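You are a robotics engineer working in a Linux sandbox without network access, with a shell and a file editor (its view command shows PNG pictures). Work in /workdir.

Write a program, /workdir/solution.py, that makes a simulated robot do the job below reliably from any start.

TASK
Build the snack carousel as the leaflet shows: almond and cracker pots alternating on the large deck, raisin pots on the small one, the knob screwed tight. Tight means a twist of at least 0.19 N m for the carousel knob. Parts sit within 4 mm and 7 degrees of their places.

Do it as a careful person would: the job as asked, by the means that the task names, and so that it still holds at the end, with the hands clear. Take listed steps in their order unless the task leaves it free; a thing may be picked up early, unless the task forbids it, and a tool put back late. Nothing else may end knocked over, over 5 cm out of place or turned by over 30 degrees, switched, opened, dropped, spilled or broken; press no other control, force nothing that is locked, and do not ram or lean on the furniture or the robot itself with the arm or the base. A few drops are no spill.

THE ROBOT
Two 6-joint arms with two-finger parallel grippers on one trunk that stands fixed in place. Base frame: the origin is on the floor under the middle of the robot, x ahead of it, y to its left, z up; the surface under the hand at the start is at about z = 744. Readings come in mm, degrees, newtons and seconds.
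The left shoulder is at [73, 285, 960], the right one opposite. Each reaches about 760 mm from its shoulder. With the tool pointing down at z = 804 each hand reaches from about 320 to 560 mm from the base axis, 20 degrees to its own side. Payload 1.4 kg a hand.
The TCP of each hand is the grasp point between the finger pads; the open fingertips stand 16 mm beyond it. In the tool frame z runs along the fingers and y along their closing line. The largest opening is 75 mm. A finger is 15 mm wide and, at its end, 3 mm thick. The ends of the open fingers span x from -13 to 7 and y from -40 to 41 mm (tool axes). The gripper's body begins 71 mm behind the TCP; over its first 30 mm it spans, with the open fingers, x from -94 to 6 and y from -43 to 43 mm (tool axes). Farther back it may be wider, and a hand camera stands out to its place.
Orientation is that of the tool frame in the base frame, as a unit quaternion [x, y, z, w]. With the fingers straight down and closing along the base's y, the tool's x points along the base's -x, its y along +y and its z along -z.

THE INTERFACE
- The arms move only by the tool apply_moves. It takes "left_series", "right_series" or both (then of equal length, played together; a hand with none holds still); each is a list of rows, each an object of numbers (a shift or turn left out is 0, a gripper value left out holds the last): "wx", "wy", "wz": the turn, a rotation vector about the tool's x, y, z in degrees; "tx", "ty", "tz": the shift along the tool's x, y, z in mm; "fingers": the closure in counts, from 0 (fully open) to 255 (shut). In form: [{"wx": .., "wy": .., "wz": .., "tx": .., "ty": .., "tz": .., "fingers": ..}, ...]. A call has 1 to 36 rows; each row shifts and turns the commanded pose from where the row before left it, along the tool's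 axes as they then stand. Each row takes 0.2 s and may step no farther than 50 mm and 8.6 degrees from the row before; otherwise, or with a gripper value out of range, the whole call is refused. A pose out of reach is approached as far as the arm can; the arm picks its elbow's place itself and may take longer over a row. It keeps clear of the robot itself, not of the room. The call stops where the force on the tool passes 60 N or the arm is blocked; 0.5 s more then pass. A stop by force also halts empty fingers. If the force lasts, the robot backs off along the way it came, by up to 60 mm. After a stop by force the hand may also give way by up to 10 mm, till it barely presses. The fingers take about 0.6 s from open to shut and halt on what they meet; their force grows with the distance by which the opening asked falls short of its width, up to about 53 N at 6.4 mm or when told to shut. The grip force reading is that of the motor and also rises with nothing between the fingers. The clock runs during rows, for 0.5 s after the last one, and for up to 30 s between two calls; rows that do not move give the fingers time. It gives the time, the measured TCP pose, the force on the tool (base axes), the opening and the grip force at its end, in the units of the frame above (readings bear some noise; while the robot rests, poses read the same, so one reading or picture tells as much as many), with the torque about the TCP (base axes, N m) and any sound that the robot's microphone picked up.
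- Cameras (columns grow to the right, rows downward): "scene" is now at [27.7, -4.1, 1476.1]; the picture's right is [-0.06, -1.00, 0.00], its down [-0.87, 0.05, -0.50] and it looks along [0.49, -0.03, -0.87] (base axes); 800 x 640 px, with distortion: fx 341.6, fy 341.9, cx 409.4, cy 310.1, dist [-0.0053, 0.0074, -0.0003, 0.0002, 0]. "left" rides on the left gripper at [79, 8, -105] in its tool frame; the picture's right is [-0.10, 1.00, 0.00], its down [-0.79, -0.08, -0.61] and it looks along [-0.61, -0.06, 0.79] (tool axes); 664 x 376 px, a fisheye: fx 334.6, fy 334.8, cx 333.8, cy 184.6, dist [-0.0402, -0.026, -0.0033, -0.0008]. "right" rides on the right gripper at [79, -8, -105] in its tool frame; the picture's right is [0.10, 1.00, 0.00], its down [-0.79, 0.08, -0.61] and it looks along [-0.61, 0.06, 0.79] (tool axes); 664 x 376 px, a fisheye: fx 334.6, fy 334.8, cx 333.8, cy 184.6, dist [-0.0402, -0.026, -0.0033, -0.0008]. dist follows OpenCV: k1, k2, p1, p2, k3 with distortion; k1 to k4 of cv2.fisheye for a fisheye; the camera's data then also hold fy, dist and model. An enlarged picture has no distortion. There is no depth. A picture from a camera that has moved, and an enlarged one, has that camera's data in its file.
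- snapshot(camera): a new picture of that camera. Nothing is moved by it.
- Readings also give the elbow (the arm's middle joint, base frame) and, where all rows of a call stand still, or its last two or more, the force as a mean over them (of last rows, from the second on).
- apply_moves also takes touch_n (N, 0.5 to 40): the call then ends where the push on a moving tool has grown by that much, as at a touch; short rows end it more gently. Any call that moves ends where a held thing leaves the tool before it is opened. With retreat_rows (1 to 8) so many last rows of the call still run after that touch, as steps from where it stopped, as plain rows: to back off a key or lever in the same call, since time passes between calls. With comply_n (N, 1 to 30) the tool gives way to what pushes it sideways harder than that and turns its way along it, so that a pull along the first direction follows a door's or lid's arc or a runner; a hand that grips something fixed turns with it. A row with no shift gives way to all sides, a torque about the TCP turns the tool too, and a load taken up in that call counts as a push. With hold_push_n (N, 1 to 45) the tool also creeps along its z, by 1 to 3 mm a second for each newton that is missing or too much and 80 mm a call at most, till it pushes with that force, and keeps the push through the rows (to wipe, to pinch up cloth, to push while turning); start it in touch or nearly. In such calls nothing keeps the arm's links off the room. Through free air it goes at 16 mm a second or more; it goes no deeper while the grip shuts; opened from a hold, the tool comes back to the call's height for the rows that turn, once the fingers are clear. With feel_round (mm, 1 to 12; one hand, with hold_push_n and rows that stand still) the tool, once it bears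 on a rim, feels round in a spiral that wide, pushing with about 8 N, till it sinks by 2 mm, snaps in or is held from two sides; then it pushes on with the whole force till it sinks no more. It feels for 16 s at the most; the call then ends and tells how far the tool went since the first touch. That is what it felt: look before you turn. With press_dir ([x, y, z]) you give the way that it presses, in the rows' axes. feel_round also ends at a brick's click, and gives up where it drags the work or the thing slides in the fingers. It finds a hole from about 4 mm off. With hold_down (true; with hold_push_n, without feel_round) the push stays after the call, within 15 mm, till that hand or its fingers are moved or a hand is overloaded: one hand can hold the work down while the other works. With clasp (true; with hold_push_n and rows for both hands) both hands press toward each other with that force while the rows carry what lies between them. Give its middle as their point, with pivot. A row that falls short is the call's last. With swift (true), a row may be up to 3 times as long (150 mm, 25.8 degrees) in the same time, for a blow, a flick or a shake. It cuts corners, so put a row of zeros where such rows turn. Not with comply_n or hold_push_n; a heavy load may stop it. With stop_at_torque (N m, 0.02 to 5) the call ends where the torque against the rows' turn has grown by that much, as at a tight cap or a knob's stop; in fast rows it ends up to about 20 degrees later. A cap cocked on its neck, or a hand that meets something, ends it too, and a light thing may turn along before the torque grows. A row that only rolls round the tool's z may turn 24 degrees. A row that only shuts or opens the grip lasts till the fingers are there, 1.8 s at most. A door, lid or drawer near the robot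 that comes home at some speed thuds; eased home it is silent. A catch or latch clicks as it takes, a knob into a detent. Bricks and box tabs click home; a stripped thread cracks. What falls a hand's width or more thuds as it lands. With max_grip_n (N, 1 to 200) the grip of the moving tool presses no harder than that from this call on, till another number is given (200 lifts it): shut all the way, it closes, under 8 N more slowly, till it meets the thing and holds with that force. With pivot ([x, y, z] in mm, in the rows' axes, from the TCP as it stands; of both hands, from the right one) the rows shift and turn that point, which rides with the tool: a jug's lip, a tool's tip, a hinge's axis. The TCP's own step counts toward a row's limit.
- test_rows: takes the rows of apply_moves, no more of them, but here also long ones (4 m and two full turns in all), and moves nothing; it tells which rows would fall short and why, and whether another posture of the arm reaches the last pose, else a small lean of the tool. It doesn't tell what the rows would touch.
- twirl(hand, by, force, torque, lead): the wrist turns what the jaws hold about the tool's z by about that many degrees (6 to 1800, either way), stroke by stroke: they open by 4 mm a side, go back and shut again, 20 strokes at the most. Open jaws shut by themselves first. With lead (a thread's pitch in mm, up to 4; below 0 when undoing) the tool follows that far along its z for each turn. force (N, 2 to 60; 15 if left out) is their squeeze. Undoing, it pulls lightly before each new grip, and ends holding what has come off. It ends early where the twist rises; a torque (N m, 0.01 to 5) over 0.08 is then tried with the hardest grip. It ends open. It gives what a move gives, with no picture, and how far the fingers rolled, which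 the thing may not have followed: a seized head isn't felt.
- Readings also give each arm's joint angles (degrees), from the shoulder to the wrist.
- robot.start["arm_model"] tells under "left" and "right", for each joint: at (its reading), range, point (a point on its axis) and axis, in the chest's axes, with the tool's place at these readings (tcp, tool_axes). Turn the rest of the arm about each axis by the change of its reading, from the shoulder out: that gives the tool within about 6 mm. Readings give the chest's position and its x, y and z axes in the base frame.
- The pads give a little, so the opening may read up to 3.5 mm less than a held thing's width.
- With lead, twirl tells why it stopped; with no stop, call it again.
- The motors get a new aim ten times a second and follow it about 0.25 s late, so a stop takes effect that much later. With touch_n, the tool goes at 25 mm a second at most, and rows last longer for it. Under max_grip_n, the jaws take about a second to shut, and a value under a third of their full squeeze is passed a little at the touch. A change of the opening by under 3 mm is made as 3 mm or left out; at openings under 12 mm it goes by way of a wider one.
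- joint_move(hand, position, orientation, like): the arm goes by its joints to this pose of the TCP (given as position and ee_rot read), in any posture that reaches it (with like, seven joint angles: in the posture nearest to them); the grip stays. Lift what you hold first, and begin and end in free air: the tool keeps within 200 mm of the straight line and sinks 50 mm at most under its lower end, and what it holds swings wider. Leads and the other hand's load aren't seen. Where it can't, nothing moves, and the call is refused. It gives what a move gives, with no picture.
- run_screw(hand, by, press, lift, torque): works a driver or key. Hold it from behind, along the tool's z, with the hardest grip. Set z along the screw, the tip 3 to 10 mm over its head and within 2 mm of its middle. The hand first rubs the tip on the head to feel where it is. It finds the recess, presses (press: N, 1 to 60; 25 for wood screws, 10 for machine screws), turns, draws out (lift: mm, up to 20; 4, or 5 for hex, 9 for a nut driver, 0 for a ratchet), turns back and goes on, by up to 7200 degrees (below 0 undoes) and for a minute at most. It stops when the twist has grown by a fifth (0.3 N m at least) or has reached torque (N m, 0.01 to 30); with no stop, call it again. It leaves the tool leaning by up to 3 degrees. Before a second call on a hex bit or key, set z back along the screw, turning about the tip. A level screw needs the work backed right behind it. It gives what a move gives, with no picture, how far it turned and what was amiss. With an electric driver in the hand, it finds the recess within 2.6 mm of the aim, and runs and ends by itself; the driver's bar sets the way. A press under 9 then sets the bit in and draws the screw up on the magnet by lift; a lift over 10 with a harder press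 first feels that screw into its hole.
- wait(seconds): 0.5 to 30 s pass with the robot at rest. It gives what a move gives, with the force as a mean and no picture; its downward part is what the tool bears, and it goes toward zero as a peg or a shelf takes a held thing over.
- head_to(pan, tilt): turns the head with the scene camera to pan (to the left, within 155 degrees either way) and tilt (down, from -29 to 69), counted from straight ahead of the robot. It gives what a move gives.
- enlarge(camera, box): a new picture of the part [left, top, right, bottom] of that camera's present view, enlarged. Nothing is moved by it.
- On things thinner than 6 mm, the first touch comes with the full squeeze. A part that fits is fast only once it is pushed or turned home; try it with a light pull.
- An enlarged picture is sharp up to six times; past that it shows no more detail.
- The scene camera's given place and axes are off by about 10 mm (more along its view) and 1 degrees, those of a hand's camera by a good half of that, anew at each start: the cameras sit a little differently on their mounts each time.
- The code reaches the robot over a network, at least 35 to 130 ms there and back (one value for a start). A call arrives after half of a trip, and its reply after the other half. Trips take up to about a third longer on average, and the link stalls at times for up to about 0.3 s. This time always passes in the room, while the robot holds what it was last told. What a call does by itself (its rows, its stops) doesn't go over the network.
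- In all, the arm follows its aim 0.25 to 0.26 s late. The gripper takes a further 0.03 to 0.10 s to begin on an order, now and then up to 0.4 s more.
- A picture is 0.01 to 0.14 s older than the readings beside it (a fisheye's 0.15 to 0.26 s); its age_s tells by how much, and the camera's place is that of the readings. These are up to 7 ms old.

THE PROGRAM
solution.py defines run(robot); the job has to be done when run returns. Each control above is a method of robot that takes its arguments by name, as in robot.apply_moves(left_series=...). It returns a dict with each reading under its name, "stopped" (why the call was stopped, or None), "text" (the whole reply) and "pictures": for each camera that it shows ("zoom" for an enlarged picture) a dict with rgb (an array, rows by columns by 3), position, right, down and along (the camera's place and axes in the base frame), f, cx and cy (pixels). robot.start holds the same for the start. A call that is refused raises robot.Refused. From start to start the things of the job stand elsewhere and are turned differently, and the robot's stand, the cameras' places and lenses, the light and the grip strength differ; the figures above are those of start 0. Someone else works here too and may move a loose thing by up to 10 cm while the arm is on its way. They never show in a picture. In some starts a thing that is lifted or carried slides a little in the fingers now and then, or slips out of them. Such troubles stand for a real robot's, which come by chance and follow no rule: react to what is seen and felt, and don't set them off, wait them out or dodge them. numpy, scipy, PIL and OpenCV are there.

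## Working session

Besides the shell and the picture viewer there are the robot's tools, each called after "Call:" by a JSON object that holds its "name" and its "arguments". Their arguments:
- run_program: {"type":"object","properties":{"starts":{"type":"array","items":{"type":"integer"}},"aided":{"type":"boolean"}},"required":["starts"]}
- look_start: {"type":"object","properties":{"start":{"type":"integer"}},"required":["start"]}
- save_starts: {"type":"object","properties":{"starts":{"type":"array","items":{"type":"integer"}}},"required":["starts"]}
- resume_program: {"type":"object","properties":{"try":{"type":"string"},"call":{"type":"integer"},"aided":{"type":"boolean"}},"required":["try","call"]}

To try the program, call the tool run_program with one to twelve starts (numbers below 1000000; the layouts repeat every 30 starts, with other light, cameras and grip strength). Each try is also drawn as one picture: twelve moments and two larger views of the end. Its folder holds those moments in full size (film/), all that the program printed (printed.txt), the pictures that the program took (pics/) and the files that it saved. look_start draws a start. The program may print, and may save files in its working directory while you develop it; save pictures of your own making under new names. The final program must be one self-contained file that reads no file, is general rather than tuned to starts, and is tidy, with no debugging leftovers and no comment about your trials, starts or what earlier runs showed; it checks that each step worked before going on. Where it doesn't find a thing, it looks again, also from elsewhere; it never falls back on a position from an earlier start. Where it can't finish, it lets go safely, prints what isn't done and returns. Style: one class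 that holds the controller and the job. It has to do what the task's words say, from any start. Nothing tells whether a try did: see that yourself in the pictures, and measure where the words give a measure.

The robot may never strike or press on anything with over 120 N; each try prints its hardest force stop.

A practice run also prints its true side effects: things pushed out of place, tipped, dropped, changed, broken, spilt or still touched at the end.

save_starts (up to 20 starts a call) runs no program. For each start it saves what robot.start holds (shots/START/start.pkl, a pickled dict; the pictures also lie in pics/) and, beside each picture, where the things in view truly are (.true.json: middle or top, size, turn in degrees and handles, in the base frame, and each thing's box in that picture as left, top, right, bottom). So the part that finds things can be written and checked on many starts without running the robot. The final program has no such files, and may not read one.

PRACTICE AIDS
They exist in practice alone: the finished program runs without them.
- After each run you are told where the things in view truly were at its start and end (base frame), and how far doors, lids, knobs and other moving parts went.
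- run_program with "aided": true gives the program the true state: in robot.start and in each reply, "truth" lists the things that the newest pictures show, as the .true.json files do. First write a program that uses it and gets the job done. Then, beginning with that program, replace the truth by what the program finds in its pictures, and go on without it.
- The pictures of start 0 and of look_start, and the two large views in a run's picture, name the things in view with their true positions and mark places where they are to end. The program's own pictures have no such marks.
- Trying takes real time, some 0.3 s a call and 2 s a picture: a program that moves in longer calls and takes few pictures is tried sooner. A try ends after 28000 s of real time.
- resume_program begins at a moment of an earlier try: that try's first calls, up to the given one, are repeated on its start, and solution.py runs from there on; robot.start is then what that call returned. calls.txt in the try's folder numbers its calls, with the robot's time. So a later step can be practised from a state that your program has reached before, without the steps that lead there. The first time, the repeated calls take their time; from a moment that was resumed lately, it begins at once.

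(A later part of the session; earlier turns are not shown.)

View /workdir/m.png

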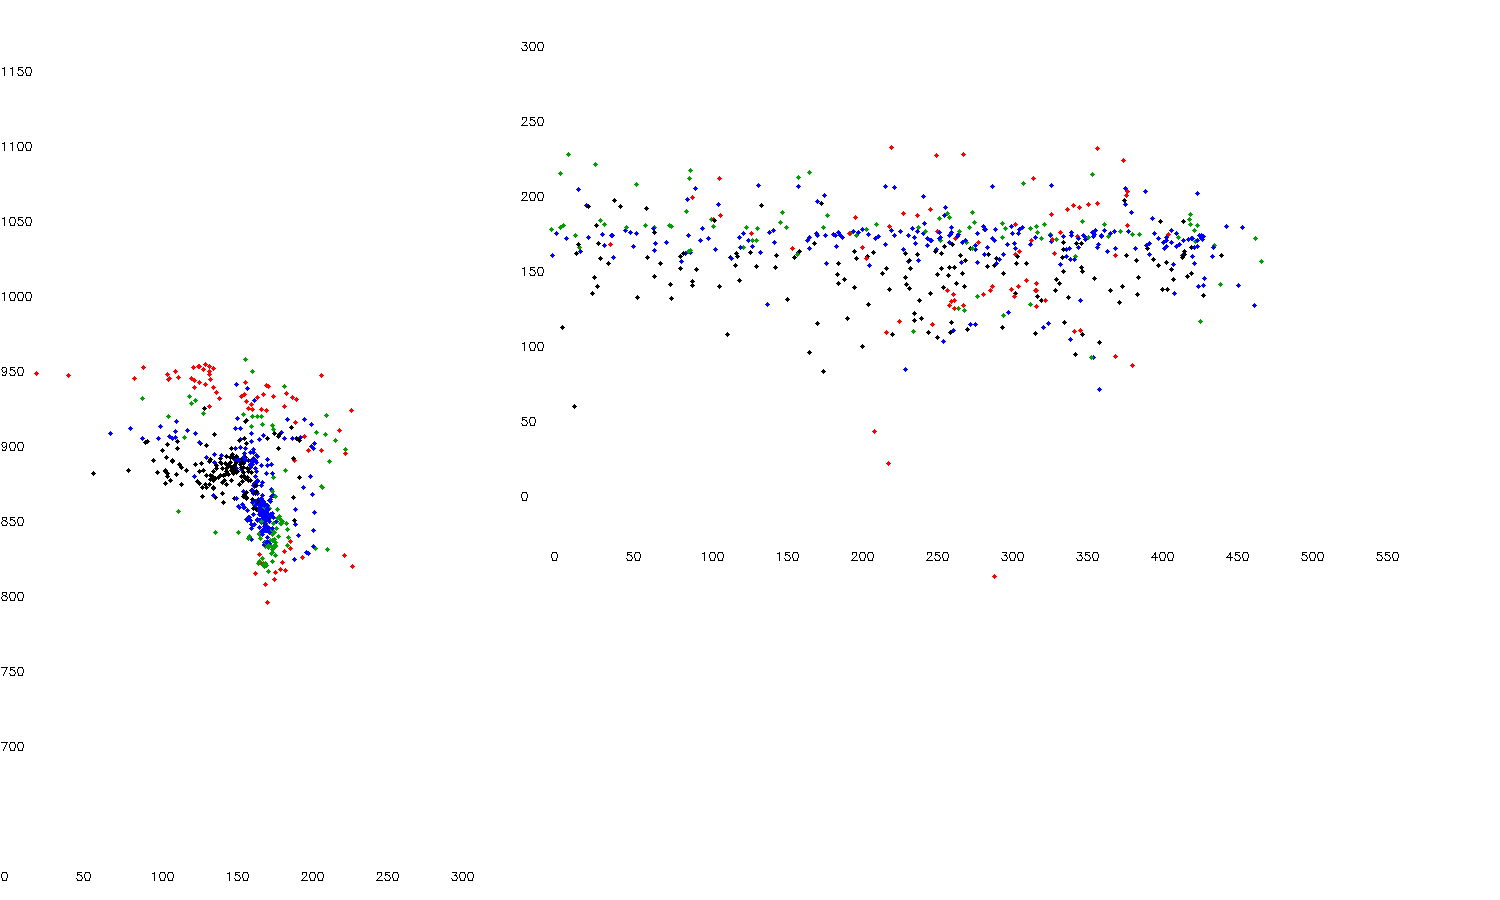

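```bash
cd /workdir && wc -l src/*.py && cat src/a_kin.py src/e_plan.py
```

```text
   293 src/a_kin.py
   211 src/b_shapes.py
   250 src/c_view.py
   142 src/d_estimate.py
   298 src/e_plan.py
   192 src/f_find.py
   266 src/g_room.py
   689 src/w_job.py
    15 src/x1.py
    11 src/x10.py
    20 src/x11.py
    21 src/x2.py
    26 src/x3.py
    32 src/x4.py
    18 src/x5.py
    72 src/x6.py
     1 src/x7.py
    14 src/x8.py
     2 src/x9.py
     2 src/x_19.py
    33 src/x_common.py
    51 src/x_rec.py
    24 src/x_view.py
  2683 total
import contextlib
import copy
import itertools
from functools import cached_property, lru_cache

import cv2
import numpy as np
from scipy import ndimage, optimize
from scipy.spatial.distance import cdist
from scipy.spatial.transform import Rotation

UP = np.array([0.0, 0.0, 1.0])
TABLE = 740.0  # The world frame is laid so that the table top has this height; arms and cameras are fitted to it.


class Trouble(Exception):
    """A step did not work."""


# ---------------------------------------------------------------- geometry


def unit(v):
    v = np.asarray(v, float)
    return v / np.maximum(np.linalg.norm(v, axis=-1, keepdims=True), 1e-12)


def norm(v):
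    return np.linalg.norm(v, axis=-1)


def frame(rot=np.eye(3), pos=np.zeros(3)):
    """4x4 poses from rotation matrices and positions."""
    pose = np.zeros(np.broadcast_shapes(np.shape(rot)[:-2], np.shape(pos)[:-1]) + (4, 4))
    pose[..., :3, :3], pose[..., :3, 3], pose[..., 3, 3] = rot, pos, 1
    return pose


def inverse(pose):
    return frame(pose[:3, :3].T, -pose[:3, :3].T @ pose[:3, 3])


def carry(pose, points):
    """Points taken through a pose, or through each of many poses."""
    return np.asarray(points) @ np.swapaxes(pose[..., :3, :3], -1, -2) + (
        pose[:3, 3] if pose.ndim == 2 else pose[..., None, :3, 3])


def rotation(turn):
    """Rotation matrices from rotation vectors in degrees."""
    return Rotation.from_rotvec(np.radians(turn).reshape(-1, 3)).as_matrix().reshape(np.shape(turn) + (3,))


def spin(axis, degrees):
    return rotation(unit(axis) * np.asarray(degrees, float)[..., None])


def turn_of(rot):
    """Rotation vector in degrees."""
    return np.degrees(Rotation.from_matrix(rot).as_rotvec())


def turn_about(point, rot):
    return frame(rot, point - rot @ point)


def shifted(pose, by):
    return frame(pose[..., :3, :3], pose[..., :3, 3] + by)


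def nudge(about, values):
    """The motion that turns about a point by a rotation vector (degrees) and then shifts."""
    return shifted(turn_about(about, rotation(values[3:6])), values[:3])


def difference(pose, other):
    """Shift and turn that lead from the other pose to this one."""
    return np.concatenate([pose[..., :3, 3] - other[:3, 3], turn_of(pose[..., :3, :3] @ other[:3, :3].T)], -1)


def angle_between(a, b):
    return np.degrees(np.arccos(np.clip(np.sum(unit(a) * unit(b), -1), -1, 1)))


def aligning(a, b):
    """The shortest rotation that takes direction a to direction b."""
    axis = np.cross(unit(a), unit(b))
    if norm(axis) < 1e-9:
        return np.eye(3) if np.dot(a, b) > 0 else spin(across(a)[0], 180)
    return spin(axis, angle_between(a, b))


def across(axis):
    """Two unit vectors square to the axis and to each other."""
    first = unit(np.cross([0, 1.0, 0] if abs(axis[1]) < 0.9 else [0, 0, 1.0], axis))
    return first, np.cross(axis, first)


def blend(a, b, share):
    turn = Rotation.from_matrix(a[:3, :3].T @ b[:3, :3]).as_rotvec()
    return frame(a[:3, :3] @ Rotation.from_rotvec(turn * share).as_matrix(),
                 a[:3, 3] + share * (b[:3, 3] - a[:3, 3]))


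def line_of_poses(a, b, step, step_degrees):
    count = max(norm(b[:3, 3] - a[:3, 3]) / step,
                norm(turn_of(a[:3, :3].T @ b[:3, :3])) / step_degrees)
    count = max(1, int(np.ceil(count - 1e-6)))
    return [blend(a, b, (i + 1) / count) for i in range(count)]


# -------------------------------------------------------------------- arms


class Kinematics:
    """Closed-form kinematics of one arm. Joints: yaw, shoulder, elbow, wrist pitch, wrist yaw, roll."""

    def __init__(self, side, model, chest):
        point, axis = np.array(model["point"]) + chest, np.array(model["axis"])
        self.sign = 1.0 if side == "right" else -1.0
        self.limits = np.delete(np.array(model["range"]), 2, axis=0)
        self.base = np.append(point[0, :2], point[1, 2])
        self.shoulder = norm(point[1] - self.base)
        self.upper = norm(point[3] - point[1])
        self.fore = norm(point[4] - point[3])
        self.bend = np.radians(model["at"][3] - angle_between(point[3] - point[1], point[4] - point[3]))
        wrist = point[5] + axis[5] * np.dot(point[6] - point[5], axis[5])
        self.link = norm(wrist - point[4])
        self.wrist_in_tool = np.array(model["tool_axes"]) @ (wrist - chest - model["tcp"])

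    def solve(self, poses):
        """Joint angles for many poses, and how far the elbow is from being stretched (degrees)."""
        rot, z = poses[:, :3, :3], poses[:, :3, 2]
        wrist = poses[:, :3, 3] + rot @ self.wrist_in_tool
        yaw = np.arctan2(wrist[:, 1] - self.base[1], wrist[:, 0] - self.base[0])
        out = np.stack([np.cos(yaw), np.sin(yaw), 0 * yaw], 1)
        side = np.cross(UP, out)
        sideways = np.sum(z * side, 1)
        link = unit(z - sideways[:, None] * side)
        pitch = np.arctan2(np.sum(link * out, 1), link[:, 2]) % (2 * np.pi)
        knuckle = wrist - self.link * link - self.base
        ahead, high = np.sum(knuckle * out, 1) - self.shoulder, knuckle[:, 2]
        cosine = (ahead ** 2 + high ** 2 - self.upper ** 2 - self.fore ** 2) / (2 * self.upper * self.fore)
        fold = np.arccos(np.clip(cosine, -1, 0.94))
        lift = np.arctan2(ahead, high) - np.arctan2(self.fore * np.sin(fold), self.upper + self.fore * np.cos(fold))
        rest_x = np.cross(side, link)
        roll = np.arctan2(np.sum(np.cross(rest_x, rot[:, :, 0]) * z, 1), np.sum(rest_x * rot[:, :, 0], 1))
        joints = np.stack([self.sign * yaw, lift, fold + self.bend, pitch - lift - fold - self.bend,
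                           np.pi / 2 - self.sign * np.arcsin(np.clip(sideways, -1, 1)), self.sign * roll], 1)
        return np.degrees(joints), np.degrees(fold) - 200 * np.maximum(cosine - 0.94, 0)

    def chain(self, joints):
        """Tool poses for many joint angles, and the places of shoulder, elbow, knuckle, wrist and the wrist's motor."""
        yaw, lift, fold, pitch, swing, roll = np.radians(joints).T[..., None]
        out = np.hstack([np.cos(yaw), self.sign * np.sin(yaw), 0 * yaw])
        side = np.cross(UP, out)

        def ray(angle):
            return np.sin(angle) * out + np.cos(angle) * UP

        link = ray(lift + fold + pitch)
        rest_x = np.cross(side, link)
        steps = [self.shoulder * out, self.upper * ray(lift), self.fore * ray(lift + fold - self.bend), self.link * link, -68 * rest_x]
        places = self.base + np.cumsum(np.stack(steps, 1), 1)
        z = np.sin(swing) * link + self.sign * np.cos(swing) * side
        x = np.cos(roll) * rest_x + self.sign * np.sin(roll) * np.cross(z, rest_x)
        rot = np.stack([x, np.cross(z, x), z], 2)
        return frame(rot, places[:, 3] - rot @ self.wrist_in_tool), places

    def torques(self, joints, load):
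        """What the weight of the links and of a load (kg) puts on the four middle joints, in N m."""
        poses, places = self.chain(joints)
        shoulder, elbow, knuckle, wrist, _ = places.transpose(1, 0, 2)
        x, _, z, tip = poses[:, :3].transpose(2, 0, 1)
        side = unit(np.cross(UP, shoulder - self.base))
        masses = [(1.3, (shoulder + elbow) / 2), (1.0, (elbow + knuckle) / 2), (0.4, 0.3 * knuckle + 0.7 * wrist),
                  (1.1, wrist + 64 * z + 6 * x), (load, tip)]
        levers = np.stack([sum(mass * (place - places[:, i]) for mass, place in masses[i:]) for i in range(4)], 1)
        axes = np.stack([side, side, side, self.sign * unit(np.cross(side, z))], 1)
        return np.sum(np.cross(levers, -0.00981 * UP) * axes, 2)


class Arm:
    """What one arm reads and was told, with a model of how far it truly is from that.

    The model's values: shift and turn of the arm's base, joint offsets, sag per torque, play of the
    first joint, and shift and turn of the camera on its mount."""

    TYPICAL = np.r_[0, 0, 0, 0, -0.9, 0, 0, 0, 0.7, 0, 0, 0, 0.06, -0.1, 0.97, 1.35, -0.12, np.zeros(6)]
    SPREAD = np.r_[[15] * 3, [0.7] * 3, [1] * 3, [2.5] * 3, 0.1, 0.15, 0.4, 0.5, 0.06, [0.7] * 3, [0.2] * 3]
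    WANDER = np.r_[np.zeros(6), [0.04] * 3, [0.08] * 3, np.zeros(11)]
    FRICTION = np.array([0.14, 0.3, 0.1, 0.07, 0.12, 0.17])  # Degrees by which each joint stops short.
    GIVE = np.array([0.716, 0.716, 5.73, 5.73])  # Degrees by which the four middle joints yield to 1 N m of a load.

    def __init__(self, side, start):
        self.side = side
        self.kinematics = Kinematics(side, start["arm_model"][side], np.array(start["chest position"]))
        self.errors = self.TYPICAL.copy()
        self.angles, self.held = None, None
        self.slack = self.lead = self.bias = self.load = self.drift = 0.0
        self.read(start)
        self.command = self.reading
        self.mount = inverse(self.reading) @ View(start["pictures"][side]).pose

    def read(self, reply):
        self.reading = frame(Rotation.from_quat(reply[self.side + "_ee_rot"]).as_matrix(), reply[self.side + "_position"])
        self.width = reply[self.side + "_width"]
        self.torque = np.array(reply[self.side + "_wrist_torque"])
        self.force = np.array(reply[self.side + "_ft_force"])
        angles = np.delete(reply[self.side + "_joint angles"], 2)
        # The angles come rounded; the tool's pose gives the finer digits.
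        poses = self.kinematics.chain(angles + 0.1 * np.eye(7, 6, -1))[0]
        weights = np.array([1, 1, 1, 0.6, 0.6, 0.6])
        slopes = difference(poses[1:], poses[0]) / 0.1 * weights
        angles += np.linalg.solve(slopes @ slopes.T + 3 * np.eye(6), slopes @ (difference(self.reading, poses[0]) * weights))
        if self.angles is not None:
            self.slack = np.clip(self.slack + (angles[0] - self.angles[0]) / 0.11, -1, 1)
        self.angles = angles

    def adjust(self, change):
        self.errors = self.errors + change

    def deviation(self, joints, errors, slack):
        """How far the true joint angles lie from the read ones."""
        sag = errors[..., 12:16] * self.kinematics.torques(joints, self.load)
        return errors[..., 6:12] + np.column_stack([errors[..., 16] * slack + 0 * sag[:, 0], sag, 0 * sag[:, 0]])

    def cameras(self, angles, slack, errors):
        """True poses of the hand's camera at these readings, for many values of the model."""
        joints = angles + errors[:, 6:12]
        tools = self.kinematics.chain(angles + self.deviation(joints, errors, slack))[0]
        bases = shifted(turn_about(self.kinematics.base, rotation(errors[:, 3:6])), errors[:, :3])
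        return bases @ tools @ frame(rotation(errors[:, 20:]) @ self.mount[:3, :3], self.mount[:3, 3] + errors[:, 17:20])

    def camera(self, view):
        """The true pose of the camera for a view, and its slopes by the model's values."""
        poses = self.cameras(view.angles, view.slack, self.errors + 0.01 * np.eye(24, 23, -1))
        return poses[0], difference(poses[1:], poses[0]).T / 0.01

    @property
    def base(self):
        return nudge(self.kinematics.base, self.errors[:6])

    @property
    def lens(self):
        """The camera's true pose in the tool frame."""
        return nudge(self.mount[:3, 3], self.errors[17:]) @ self.mount

    @property
    def joints(self):
        return self.angles + self.deviation(self.angles[None] + self.errors[6:12], self.errors, self.slack)[0]

    @property
    def tool(self):
        return self.chain(self.joints[None])[0][0]

    @property
    def carried(self):
        """The held part as it is in the room."""
        return self.held.at(self.tool @ self.held.pose)

    def spans(self, part):
        """Whether the fingers stand as far apart as this part is wide."""
        return abs(self.width + 1 - part.girth) < 4

    def chain(self, joints):
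        poses, places = self.kinematics.chain(joints)
        return self.base @ poses, carry(self.base, places)

    def solve(self, poses):
        """True joint angles for true tool poses, and the room left to the nearest limit (degrees)."""
        joints, fold = self.kinematics.solve(inverse(self.base) @ poses)
        low, high = self.kinematics.limits.T
        offsets = self.errors[6:12]
        room = np.minimum(joints - low - np.maximum(offsets, 0), high + np.minimum(offsets, 0) - joints).min(1)
        return joints, np.minimum(room - 2, (fold - 22) / 2)

    def commands(self, tools, press=0):
        """The poses to ask for so that the tool truly goes through these, pressing down with so many newtons,
        and the angles to expect at the end."""
        path, limits = self.solve(np.array(tools))[0], (self.kinematics.limits + [0.5, -0.5]).T
        if norm((self.chain(np.clip(path, *limits + self.errors[6:12]))[0] - tools)[:, :3, 3]).max() > 20:
            raise Trouble("that is out of the arm's reach")
        aim, asked, rate = self.angles, [], 0.3 if press or self.load < 0 else 0.09
        for joints in path[:, None]:
            self.load += np.clip((self.held.mass if self.held else 0) - press / 9.81 - self.load, -rate, rate)
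            last, aim = aim, (joints - self.deviation(joints, self.errors, self.slack))[0]
            self.lead = np.clip(self.lead + 4 * (aim - last), -self.FRICTION, self.FRICTION)
            give = self.GIVE * (self.kinematics.torques(joints, self.load) - self.kinematics.torques(joints, 0))[0]
            asked.append(aim + self.lead + self.bias - np.pad(give, 1))
        return self.kinematics.chain(np.clip(asked, *limits))[0], aim


# ---------------------------------------------------------------- planning

FAR = 30.0  # A clearance beyond this many mm is of no interest.
AROUND = np.arange(0, 360, 7.5)
# Where a part may be held: height on its axis, the tool's z at that point, and a cost.
POT_HOLDS = [(53, 2, 0), (54, 8, 0.5), (42, 4, 0.4), (42, 10, 0.9), (30, 8, 1), (14, 8, 1.5)]
HOLDS = {
    "almond pot": POT_HOLDS,
    "cracker pot": POT_HOLDS,
    "raisin pot": [(39, 2, 0), (40, 8, 0.5), (30, 4, 0.4), (30, 10, 0.9), (20, 8, 1), (10, 8, 1.5)],
    "bearing": [(6, 8, 0), (6, 10.5, 0), (6, 12.5, 0.6), (8.3, 12.5, 1.2)],
    "collar": [(4.7, 9, 0), (4.7, 11.8, 0), (4.7, 13.3, 0.6), (7.3, 13.3, 1.2)],
    "short spacer": [(9, 7.5, 0), (9, 10, 0.3), (9, 12.5, 1)],
    "long spacer": [(27, 4, 0), (29, 8, 0.3), (31, 11, 1), (20, 8, 0.7)],
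    "knob": [(27, 3, 0), (27, 8, 0.4), (27, 11, 1)],
    "large deck": [(26, 3, 0), (28, 8, 0.7)],
    "small deck": [(24, 4, 0), (25, 8, 0.7)],
}


class Room:
    """What an arm has to keep clear of: parts, furniture and the balls that fill the other arm."""
< truncated lines 341-354 >
...reshape(-1, 3), np.tile(radii, len(middles))
        gaps, low = np.full(len(points), FAR), points[:, 2] - sizes < TABLE + FAR
        ground = np.min([box_distance(floor, points[low]) for floor in self.floors], 0) - sizes[low]
        gaps[low] = np.min([ground + 4 * np.clip(ground * 5, -1, 1) * (sizes[low] < 3),
                            *(box_distance(peg, points[low]) - sizes[low] for peg in self.pegs)], 0)
        for box in self.boxes:
            gaps = np.minimum(gaps, box_distance(box, points) - sizes)
        if self.balls:
            gaps = np.minimum(gaps, (cdist(points, self.balls[0]) - self.balls[1] - 45).min(1) - sizes)
        lengths = np.sum(points ** 2, 1)
        for part in self.parts:
            reach = np.hypot(part.radius, part.height / 2) + sizes + FAR
            near = np.flatnonzero(lengths - 2 * points @ part.middle + part.middle @ part.middle < reach ** 2)
            gaps[near] = np.minimum(gaps[near], part.distance(points[near]) - sizes[near])
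        return (gaps - np.clip(sizes / 4 - 1, 0, 3)).reshape(middles.shape[:2]).min(1)


def box_distance(box, points):
    outside = np.abs(carry(inverse(box[0]), points)) - box[1]
    return norm(np.maximum(outside, 0)) + np.minimum(outside.max(-1), 0)


def load_balls(held):
    """Balls along the rims and flanks of a held part."""
    return np.pad(np.vstack(list(held.rims())), ((0, 0), (0, 1)), constant_values=3)


def grip_on(part, lean, height, depth):
    """The tool's pose in the part's frame."""
    rot = spin([0, 1, 0], 180 + lean)
    return frame(rot, height * part.scale * UP - rot @ [depth / 4 - 3, 0, depth])


def grips_for(part):
    """Grips that lean off the part's axis by any angle, and their costs."""
    choices = list(itertools.product(range(-175, 181, 5), HOLDS[part.kind]))
    return (np.array([grip_on(part, lean, *hold[:2]) for lean, hold in choices]),
            np.array([hold[2] + min(abs(lean), 60) / 40 for lean, hold in choices]))


def tools_around(part, grips):
    """Tool poses for each grip at each angle round the part's axis."""
    return (part.pose @ frame(spin(UP, AROUND)) @ grips[:, None]).reshape(-1, 4, 4)


def way_out(tools):
    """The direction along which open fingers come to a part and leave it: between upward and their own length."""
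    closing = tools[..., :3, 1]
    return unit(2 * (UP - closing[..., 2:] * closing) - tools[..., :3, 2])


def strain(arm, room, balls, *stages):
    """The cost of having the tool at each of these poses in every stage; infinite where it cannot be there."""
    cost, alive = np.zeros((2, len(stages[0]))), np.arange(len(stages[0]))
    for tools in stages:
        joints, leeway = arm.solve(tools[alive])
        fit = leeway > 0
        fit[fit] = room.clearance(arm, joints[fit], balls[::-9]) > 0
        alive, joints, leeway = alive[fit], joints[fit], leeway[fit]
        clearance = room.clearance(arm, joints, balls)
        cost[:, alive] = np.maximum(cost[:, alive], [3 / (leeway + 1.5), 8 / (np.maximum(clearance, 0) + 0.7)])
        alive = alive[clearance > 0]
    total = np.full(len(stages[0]), np.inf)
    total[alive] = cost[:, alive].sum(0)
    return total


def opening_for(part, gap):
    return min(part.girth + 2 * gap, 75.0)


def taking_costs(arm, room, part, grips):
    tools = tools_around(part, grips)
    stages = [shifted(tools, distance * way_out(tools)) for distance in (0, 10, 22, 40)]
    return strain(arm, room, hand_balls(arm, opening_for(part, 6)), *stages).reshape(len(grips), -1)


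def setting_costs(arm, room, goal, grips, entry):
    """Costs of lowering a part by `entry` mm to its goal, and how far above the goal the hand has to let go."""
    tools, balls = tools_around(goal, grips), hand_balls(arm, opening_for(goal, 5))
    cost = strain(arm, room, balls, shifted(tools, (entry + 20) * UP), shifted(tools, entry * UP))
    best, short = np.full(len(tools), np.inf), np.zeros(len(tools))
    for height in np.linspace(entry, 0, 2 + int(entry / 8))[1:]:
        alive = np.isfinite(cost)
        cost[alive] = np.maximum(cost[alive], strain(arm, room, balls, shifted(tools[alive], height * UP)))
        if height < max(1, entry - 40):
            better = cost + height / 12 < best
            best[better], short[better] = cost[better] + height / 12, height
    return best.reshape(len(grips), -1), short.reshape(len(grips), -1)


def longest_stroke(arm, room, knob, grips):
    """The grip that turns the knob farthest in one stroke, placed where the stroke begins, and its degrees."""
    tools = tools_around(knob, grips)
    balls = hand_balls(arm, opening_for(knob, 10)) + [0, 0, 0, 4]
    free = strain(arm, room, balls, shifted(tools, 3 * UP), shifted(tools, -8 * UP)).reshape(len(grips), -1) < 3
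    runs = np.cumprod([np.roll(free, i, 1) for i in range(21)], 0).sum(0)
    i, j = np.unravel_index(np.argmax(runs - 8 * grips[:, 2, 2, None] * (runs > 6)), runs.shape)
    return frame(spin(UP, AROUND[j])) @ grips[i], (runs[i, j] - 1) * AROUND[1]


class Planner:
    """Finds the cheapest way to get a part to a seat, or else out of the way, with stops to grip it anew."""

    REGRIP = 5

    def __init__(self, arms, room, stops, seat=None, entry=0):
        self.room, self.stops, self.seat = room, stops, seat
        self.grips, self.grip_costs = grips_for(seat or stops[0])
        # For each arm and grip: where to carry the part, and the cost from there on.
        self.targets = {arm: np.full(len(self.grips), seat) for arm in arms}
        self.onward = {arm: setting_costs(arm, room, seat, self.grips, entry)[0].min(1) if seat
                       else np.full(len(self.grips), np.inf) for arm in arms}

    @cached_property
    def stop_costs(self):
        return [{arm: taking_costs(arm, self.room, stop, self.grips).min(1) for arm in self.onward} for stop in self.stops]

    def allow_another_stop(self):
        leaving = [min(np.min(costs[arm] + self.grip_costs + onward) for arm, onward in self.onward.items())
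                   if self.seat else 0 for costs in self.stop_costs]
        for stop, costs, cost in zip(self.stops, self.stop_costs, leaving):
            for arm, onward in self.onward.items():
                total = costs[arm] + cost + self.REGRIP * (1 + (stop.tilt > 45))
                self.targets[arm][total < onward] = stop
                np.minimum(onward, total, out=onward)

    def best(self, parts):
        """The arm, the part, the grip on it and where to carry it; None if there is no way."""
        ways = [(arm, part, shape, taking_costs(arm, self.room, shape, self.grips) + self.grip_costs[:, None]
                 + norm(part.middle - (self.seat or part).middle) / 400)
                for arm in self.onward for part in parts
                for shape in ([part, part.flipped] if part.kind in WASHERS and part.tilt > 45 else [part])]
        for stops in range(5):
            arm, part, shape, taking = min(ways, key=lambda way: np.min(way[3] + self.onward[way[0]][:, None]))
            total = taking + self.onward[arm][:, None]
            if total.min() < 10 * (stops + 1):
                i, j = np.unravel_index(total.argmin(), total.shape)
                print(' plan', arm.side, part.kind, part.middle.round(), 'tilt %.0f lean %d hold %d cost %.1f take %.1f stops %d' % (shape.tilt, i // len(HOLDS[part.kind]) * 5 - 175, i % len(HOLDS[part.kind]), total[i, j], taking[i, j], stops), 'seat' if self.targets[arm][i] is self.seat else (self.targets[arm][i].middle.round(), self.targets[arm][i].axis))  #D
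                part.pose = shape.pose
                return arm, part, frame(spin(UP, AROUND[j])) @ self.grips[i], self.targets[arm][i]
            self.allow_another_stop()
        return None


def outlooks(arm, room, view, points, count, leans, random):
    """Joint angles, unlike one another, at which a hand's camera with this view shows all the points best."""
    turns = random.uniform([-170, leans[0], -30], [170, leans[1], 30], (6000, 3)).T
    rots = spin(UP, turns[0]) @ spin([0, 1, 0], 180 - turns[1]) @ spin([1, 0, 0], turns[2])
    sights = arm.mount[:3, 3] + random.uniform(200, 420, (len(rots), 1)) * unit([-0.4, 0, 1])
    tools = frame(rots, random.choice(points, len(rots)) - np.einsum("nij,nj->ni", rots, sights))
    tools = tools[strain(arm, room, hand_balls(arm, 75) + [0, 0, 0, 25], tools) < 1.5]
    joints, cameras = arm.solve(tools)[0], tools @ arm.mount
    detail = np.array([view.shows(points, 15, camera) * (300 * sights[:, 2] / norm(sights) ** 2) ** 2
                       for camera in cameras for sights in [camera[:3, 3] - points]])
    seen, novelty, chosen = np.zeros(len(points)), np.ones(len(tools)), []
    for _ in range(min(count, len(tools))):
        best = np.argmax((1 - np.exp(-detail)) @ np.exp(-seen) * novelty)
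        seen += detail[best]
        novelty = np.minimum(novelty, np.sqrt(norm((joints - joints[best]) / [50, 60, 80, 70, 70, 90])))
        chosen.append(joints[best])
    return sorted(chosen, key=lambda angles: angles[5])


def vantages(arm, room, part, closing):
    """Joint angles at which a hand's camera sees, from two sides, a part that the other hand holds along this line."""
    bearings, leans, extras = np.mgrid[-120:121:8, 6:63:8, 0:181:30].reshape(3, -1)
    rots = spin(UP, bearings) @ spin([0, 1, 0], 180 - leans)
    sights = arm.mount[:3, 3] + (200 + part.radius + extras)[:, None] * unit([-0.55, 0, 1])
    tools = frame(rots, part.middle - np.einsum("nij,nj->ni", rots, sights))
    costs = (strain(arm, room, hand_balls(arm, 75) + [0, 0, 0, 15], tools) + extras / 100 + abs(leans - 34) / 30
             + 2 * (rots[..., 1] @ closing) ** 2)
    tools, bearings, costs = (values[costs.argsort()[:400]] for values in (tools, bearings, costs))
    joints, apart = arm.solve(tools)[0], np.clip(arm.kinematics.sign * (bearings - bearings[:, None]), 0, 50)
    for _ in range(4):
        totals = costs[:, None] + costs - apart / 16
        if np.isinf(totals.min()):
            break
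        chosen = joints[list(np.unravel_index(totals.argmin(), totals.shape))]
        cut_off = [goal for goal in chosen if route(arm, room, hand_balls(arm, 75) + [0, 0, 0, 10], goal) is None]
        if not cut_off:
            return chosen
        costs[cdist(joints, cut_off).min(1) < 40] = np.inf
    return []


def low_way(arm, room, balls, ends):
    """Joint angles that carry a part as low over the table, and as far from its edge, as is practical."""
    tools = arm.chain(ends)[0]
    start, end = (tools @ arm.held.pose)[:, :3, 3]
    count = 3 + int(max(norm((end - start)[:2]) / 16, np.abs(ends[1] - ends[0]).max() / 8))
    tools = arm.chain(np.linspace(*ends, count))[0]
    heights, sides = np.arange(TABLE + 18, max(start[2], end[2], TABLE + 110) + 50, 14), np.arange(-4, 5) * 24
    places = (np.linspace(start, end, count)[:, None, None] * [1, 1, 0] + heights[:, None] * UP
              + sides[:, None, None] * unit(np.cross(UP, end - start)))

    def solve(stations, points):
        rots = tools[stations, :3, :3]
        return arm.solve(frame(rots, points - rots @ arm.held.pose[:3, 3]).reshape(-1, 4, 4))

    joints, leeway = solve(np.arange(count)[:, None, None], places)
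    clearance, points = np.full(len(joints), -10.0), places.reshape(-1, 3)
    clearance[leeway > -1] = room.clearance(arm, joints[leeway > -1], balls[::-2])
    from_edge = -box_distance(room.floors[0], points * [1, 1, 0] + (TABLE - 120) * UP)
    costs = (4 + (points[:, 2] - TABLE) / 30 - from_edge / 40 + np.maximum(18 - clearance, 0) ** 2).reshape(places.shape[:3])
    moves = np.mgrid[-1:2, -1:2, -1:2].T.transpose(2, 1, 0, 3)
    cell, goal = (np.array([i, 4, np.abs(heights - point[2]).argmin()]) for i, point in ((0, start), (count - 1, end)))
    to_go = np.full(costs.shape, 1e9)
    for _ in range(sum(costs.shape) * 2):
        to_go = ndimage.grey_erosion(to_go, structure=-3 * norm(moves), mode="constant", cval=1e9) + costs
        to_go[tuple(goal)] = 0
    cells, to_go = [cell], np.pad(to_go, 1, constant_values=1e9)
    while (cell != goal).any():
        cell = min(cell + moves.reshape(-1, 3), key=lambda near: to_go[tuple(near + 1)] + 3 * norm(near - cells[-1]))
        cells.append(cell)
    cells = np.array(cells).T
    path = np.vstack([ends[0], solve(cells[0], places[tuple(cells)])[0][1:-1], ends[1]])
    return (path[:-2] + 2 * path[1:-1] + path[2:]) / 4


def route(arm, room, balls, goal):
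    """Joint angles along a short, clear way from where the arm is to the goal; None if there is none."""
    ends = np.stack([arm.joints, goal])
    tools = arm.chain(ends)[0]
    end_gaps = room.clearance(arm, ends, balls)
    low, high = arm.kinematics.limits.T + arm.errors[6:12]

    def via(poses):
        return np.clip(arm.solve(poses)[0], low + 3, high - 3)

    inward = unit((arm.kinematics.base - tools[:, :3, 3]) * [1, 1, 0])
    dodges = np.array(list(itertools.product(itertools.product((0, 30, 70, 120, 180), (0, 60, 130)), repeat=2)))
    detours = [via(shifted(tools, dodge[:, :1] * UP + dodge[:, 1:] * inward)) for dodge in dodges[norm(dodges).sum(1).argsort()]]
    random = np.random.default_rng(0)
    for first, last in [via(shifted(tools, random.normal([-20, 0, 80], 45, (2, 3)))) for _ in range(60)]:
        detours.append([first, (first + last) / 2 + random.normal([0, -15, 0, 0, 0, 0], 10).clip(-20, 20), last])
    choices = [(low_way(arm, room, balls, ends), 10)] if arm.held else []
    choices += [(detour, 22) for detour in detours]
    best, best_slack = None, -np.inf
    for detour, gap in choices:
        corners = [ends[0], *np.clip(detour, low + 2, high - 2), ends[1]]
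        path = np.vstack([np.linspace(a, b, 2 + int(norm((b - a) * [1, 1, 0.8, 0.5, 0.4, 0.25]))) for a, b in zip(corners, corners[1:])])
        gone = np.r_[0, np.cumsum(norm(np.diff(arm.chain(path)[0][:, :3, 3], axis=0)))]
        wanted = np.minimum(np.minimum(end_gaps[0] + 0.15 * gone, end_gaps[1] + 0.15 * (gone[-1] - gone)) - 3, gap)
        slack = np.min(room.clearance(arm, path, balls) - wanted)
        if slack > best_slack:
            best, best_slack = path, slack
        if slack > 0:
            break
    if arm.held and gap > 10 or best_slack < 0: print('   route gap', gap, 'slack %.1f' % best_slack, end_gaps)  #D
    return best if best_slack > -8 else None


def paced(poses, step, step_degrees):
    """Poses picked along a path, a row apart, starting and ending gently."""
    turns = norm(turn_of(np.swapaxes(poses[:-1, :3, :3], 1, 2) @ poses[1:, :3, :3]))
    gone = np.r_[0, np.cumsum(np.maximum(norm(np.diff(poses[:, :3, 3], axis=0)) / step, turns / step_degrees) + 1e-9)]
    count = int(np.ceil(gone[-1] + min(1.7, gone[-1])))
    pace = np.minimum(np.minimum(np.arange(count) + 1, count - np.arange(count)) * 0.4, 1)
    marks = np.interp(np.cumsum(pace) / pace.sum() * gone[-1], gone, np.arange(len(gone)))
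    return [blend(poses[i], poses[i + 1], mark - i) for mark in marks for i in [min(int(mark), len(poses) - 2)]]
```

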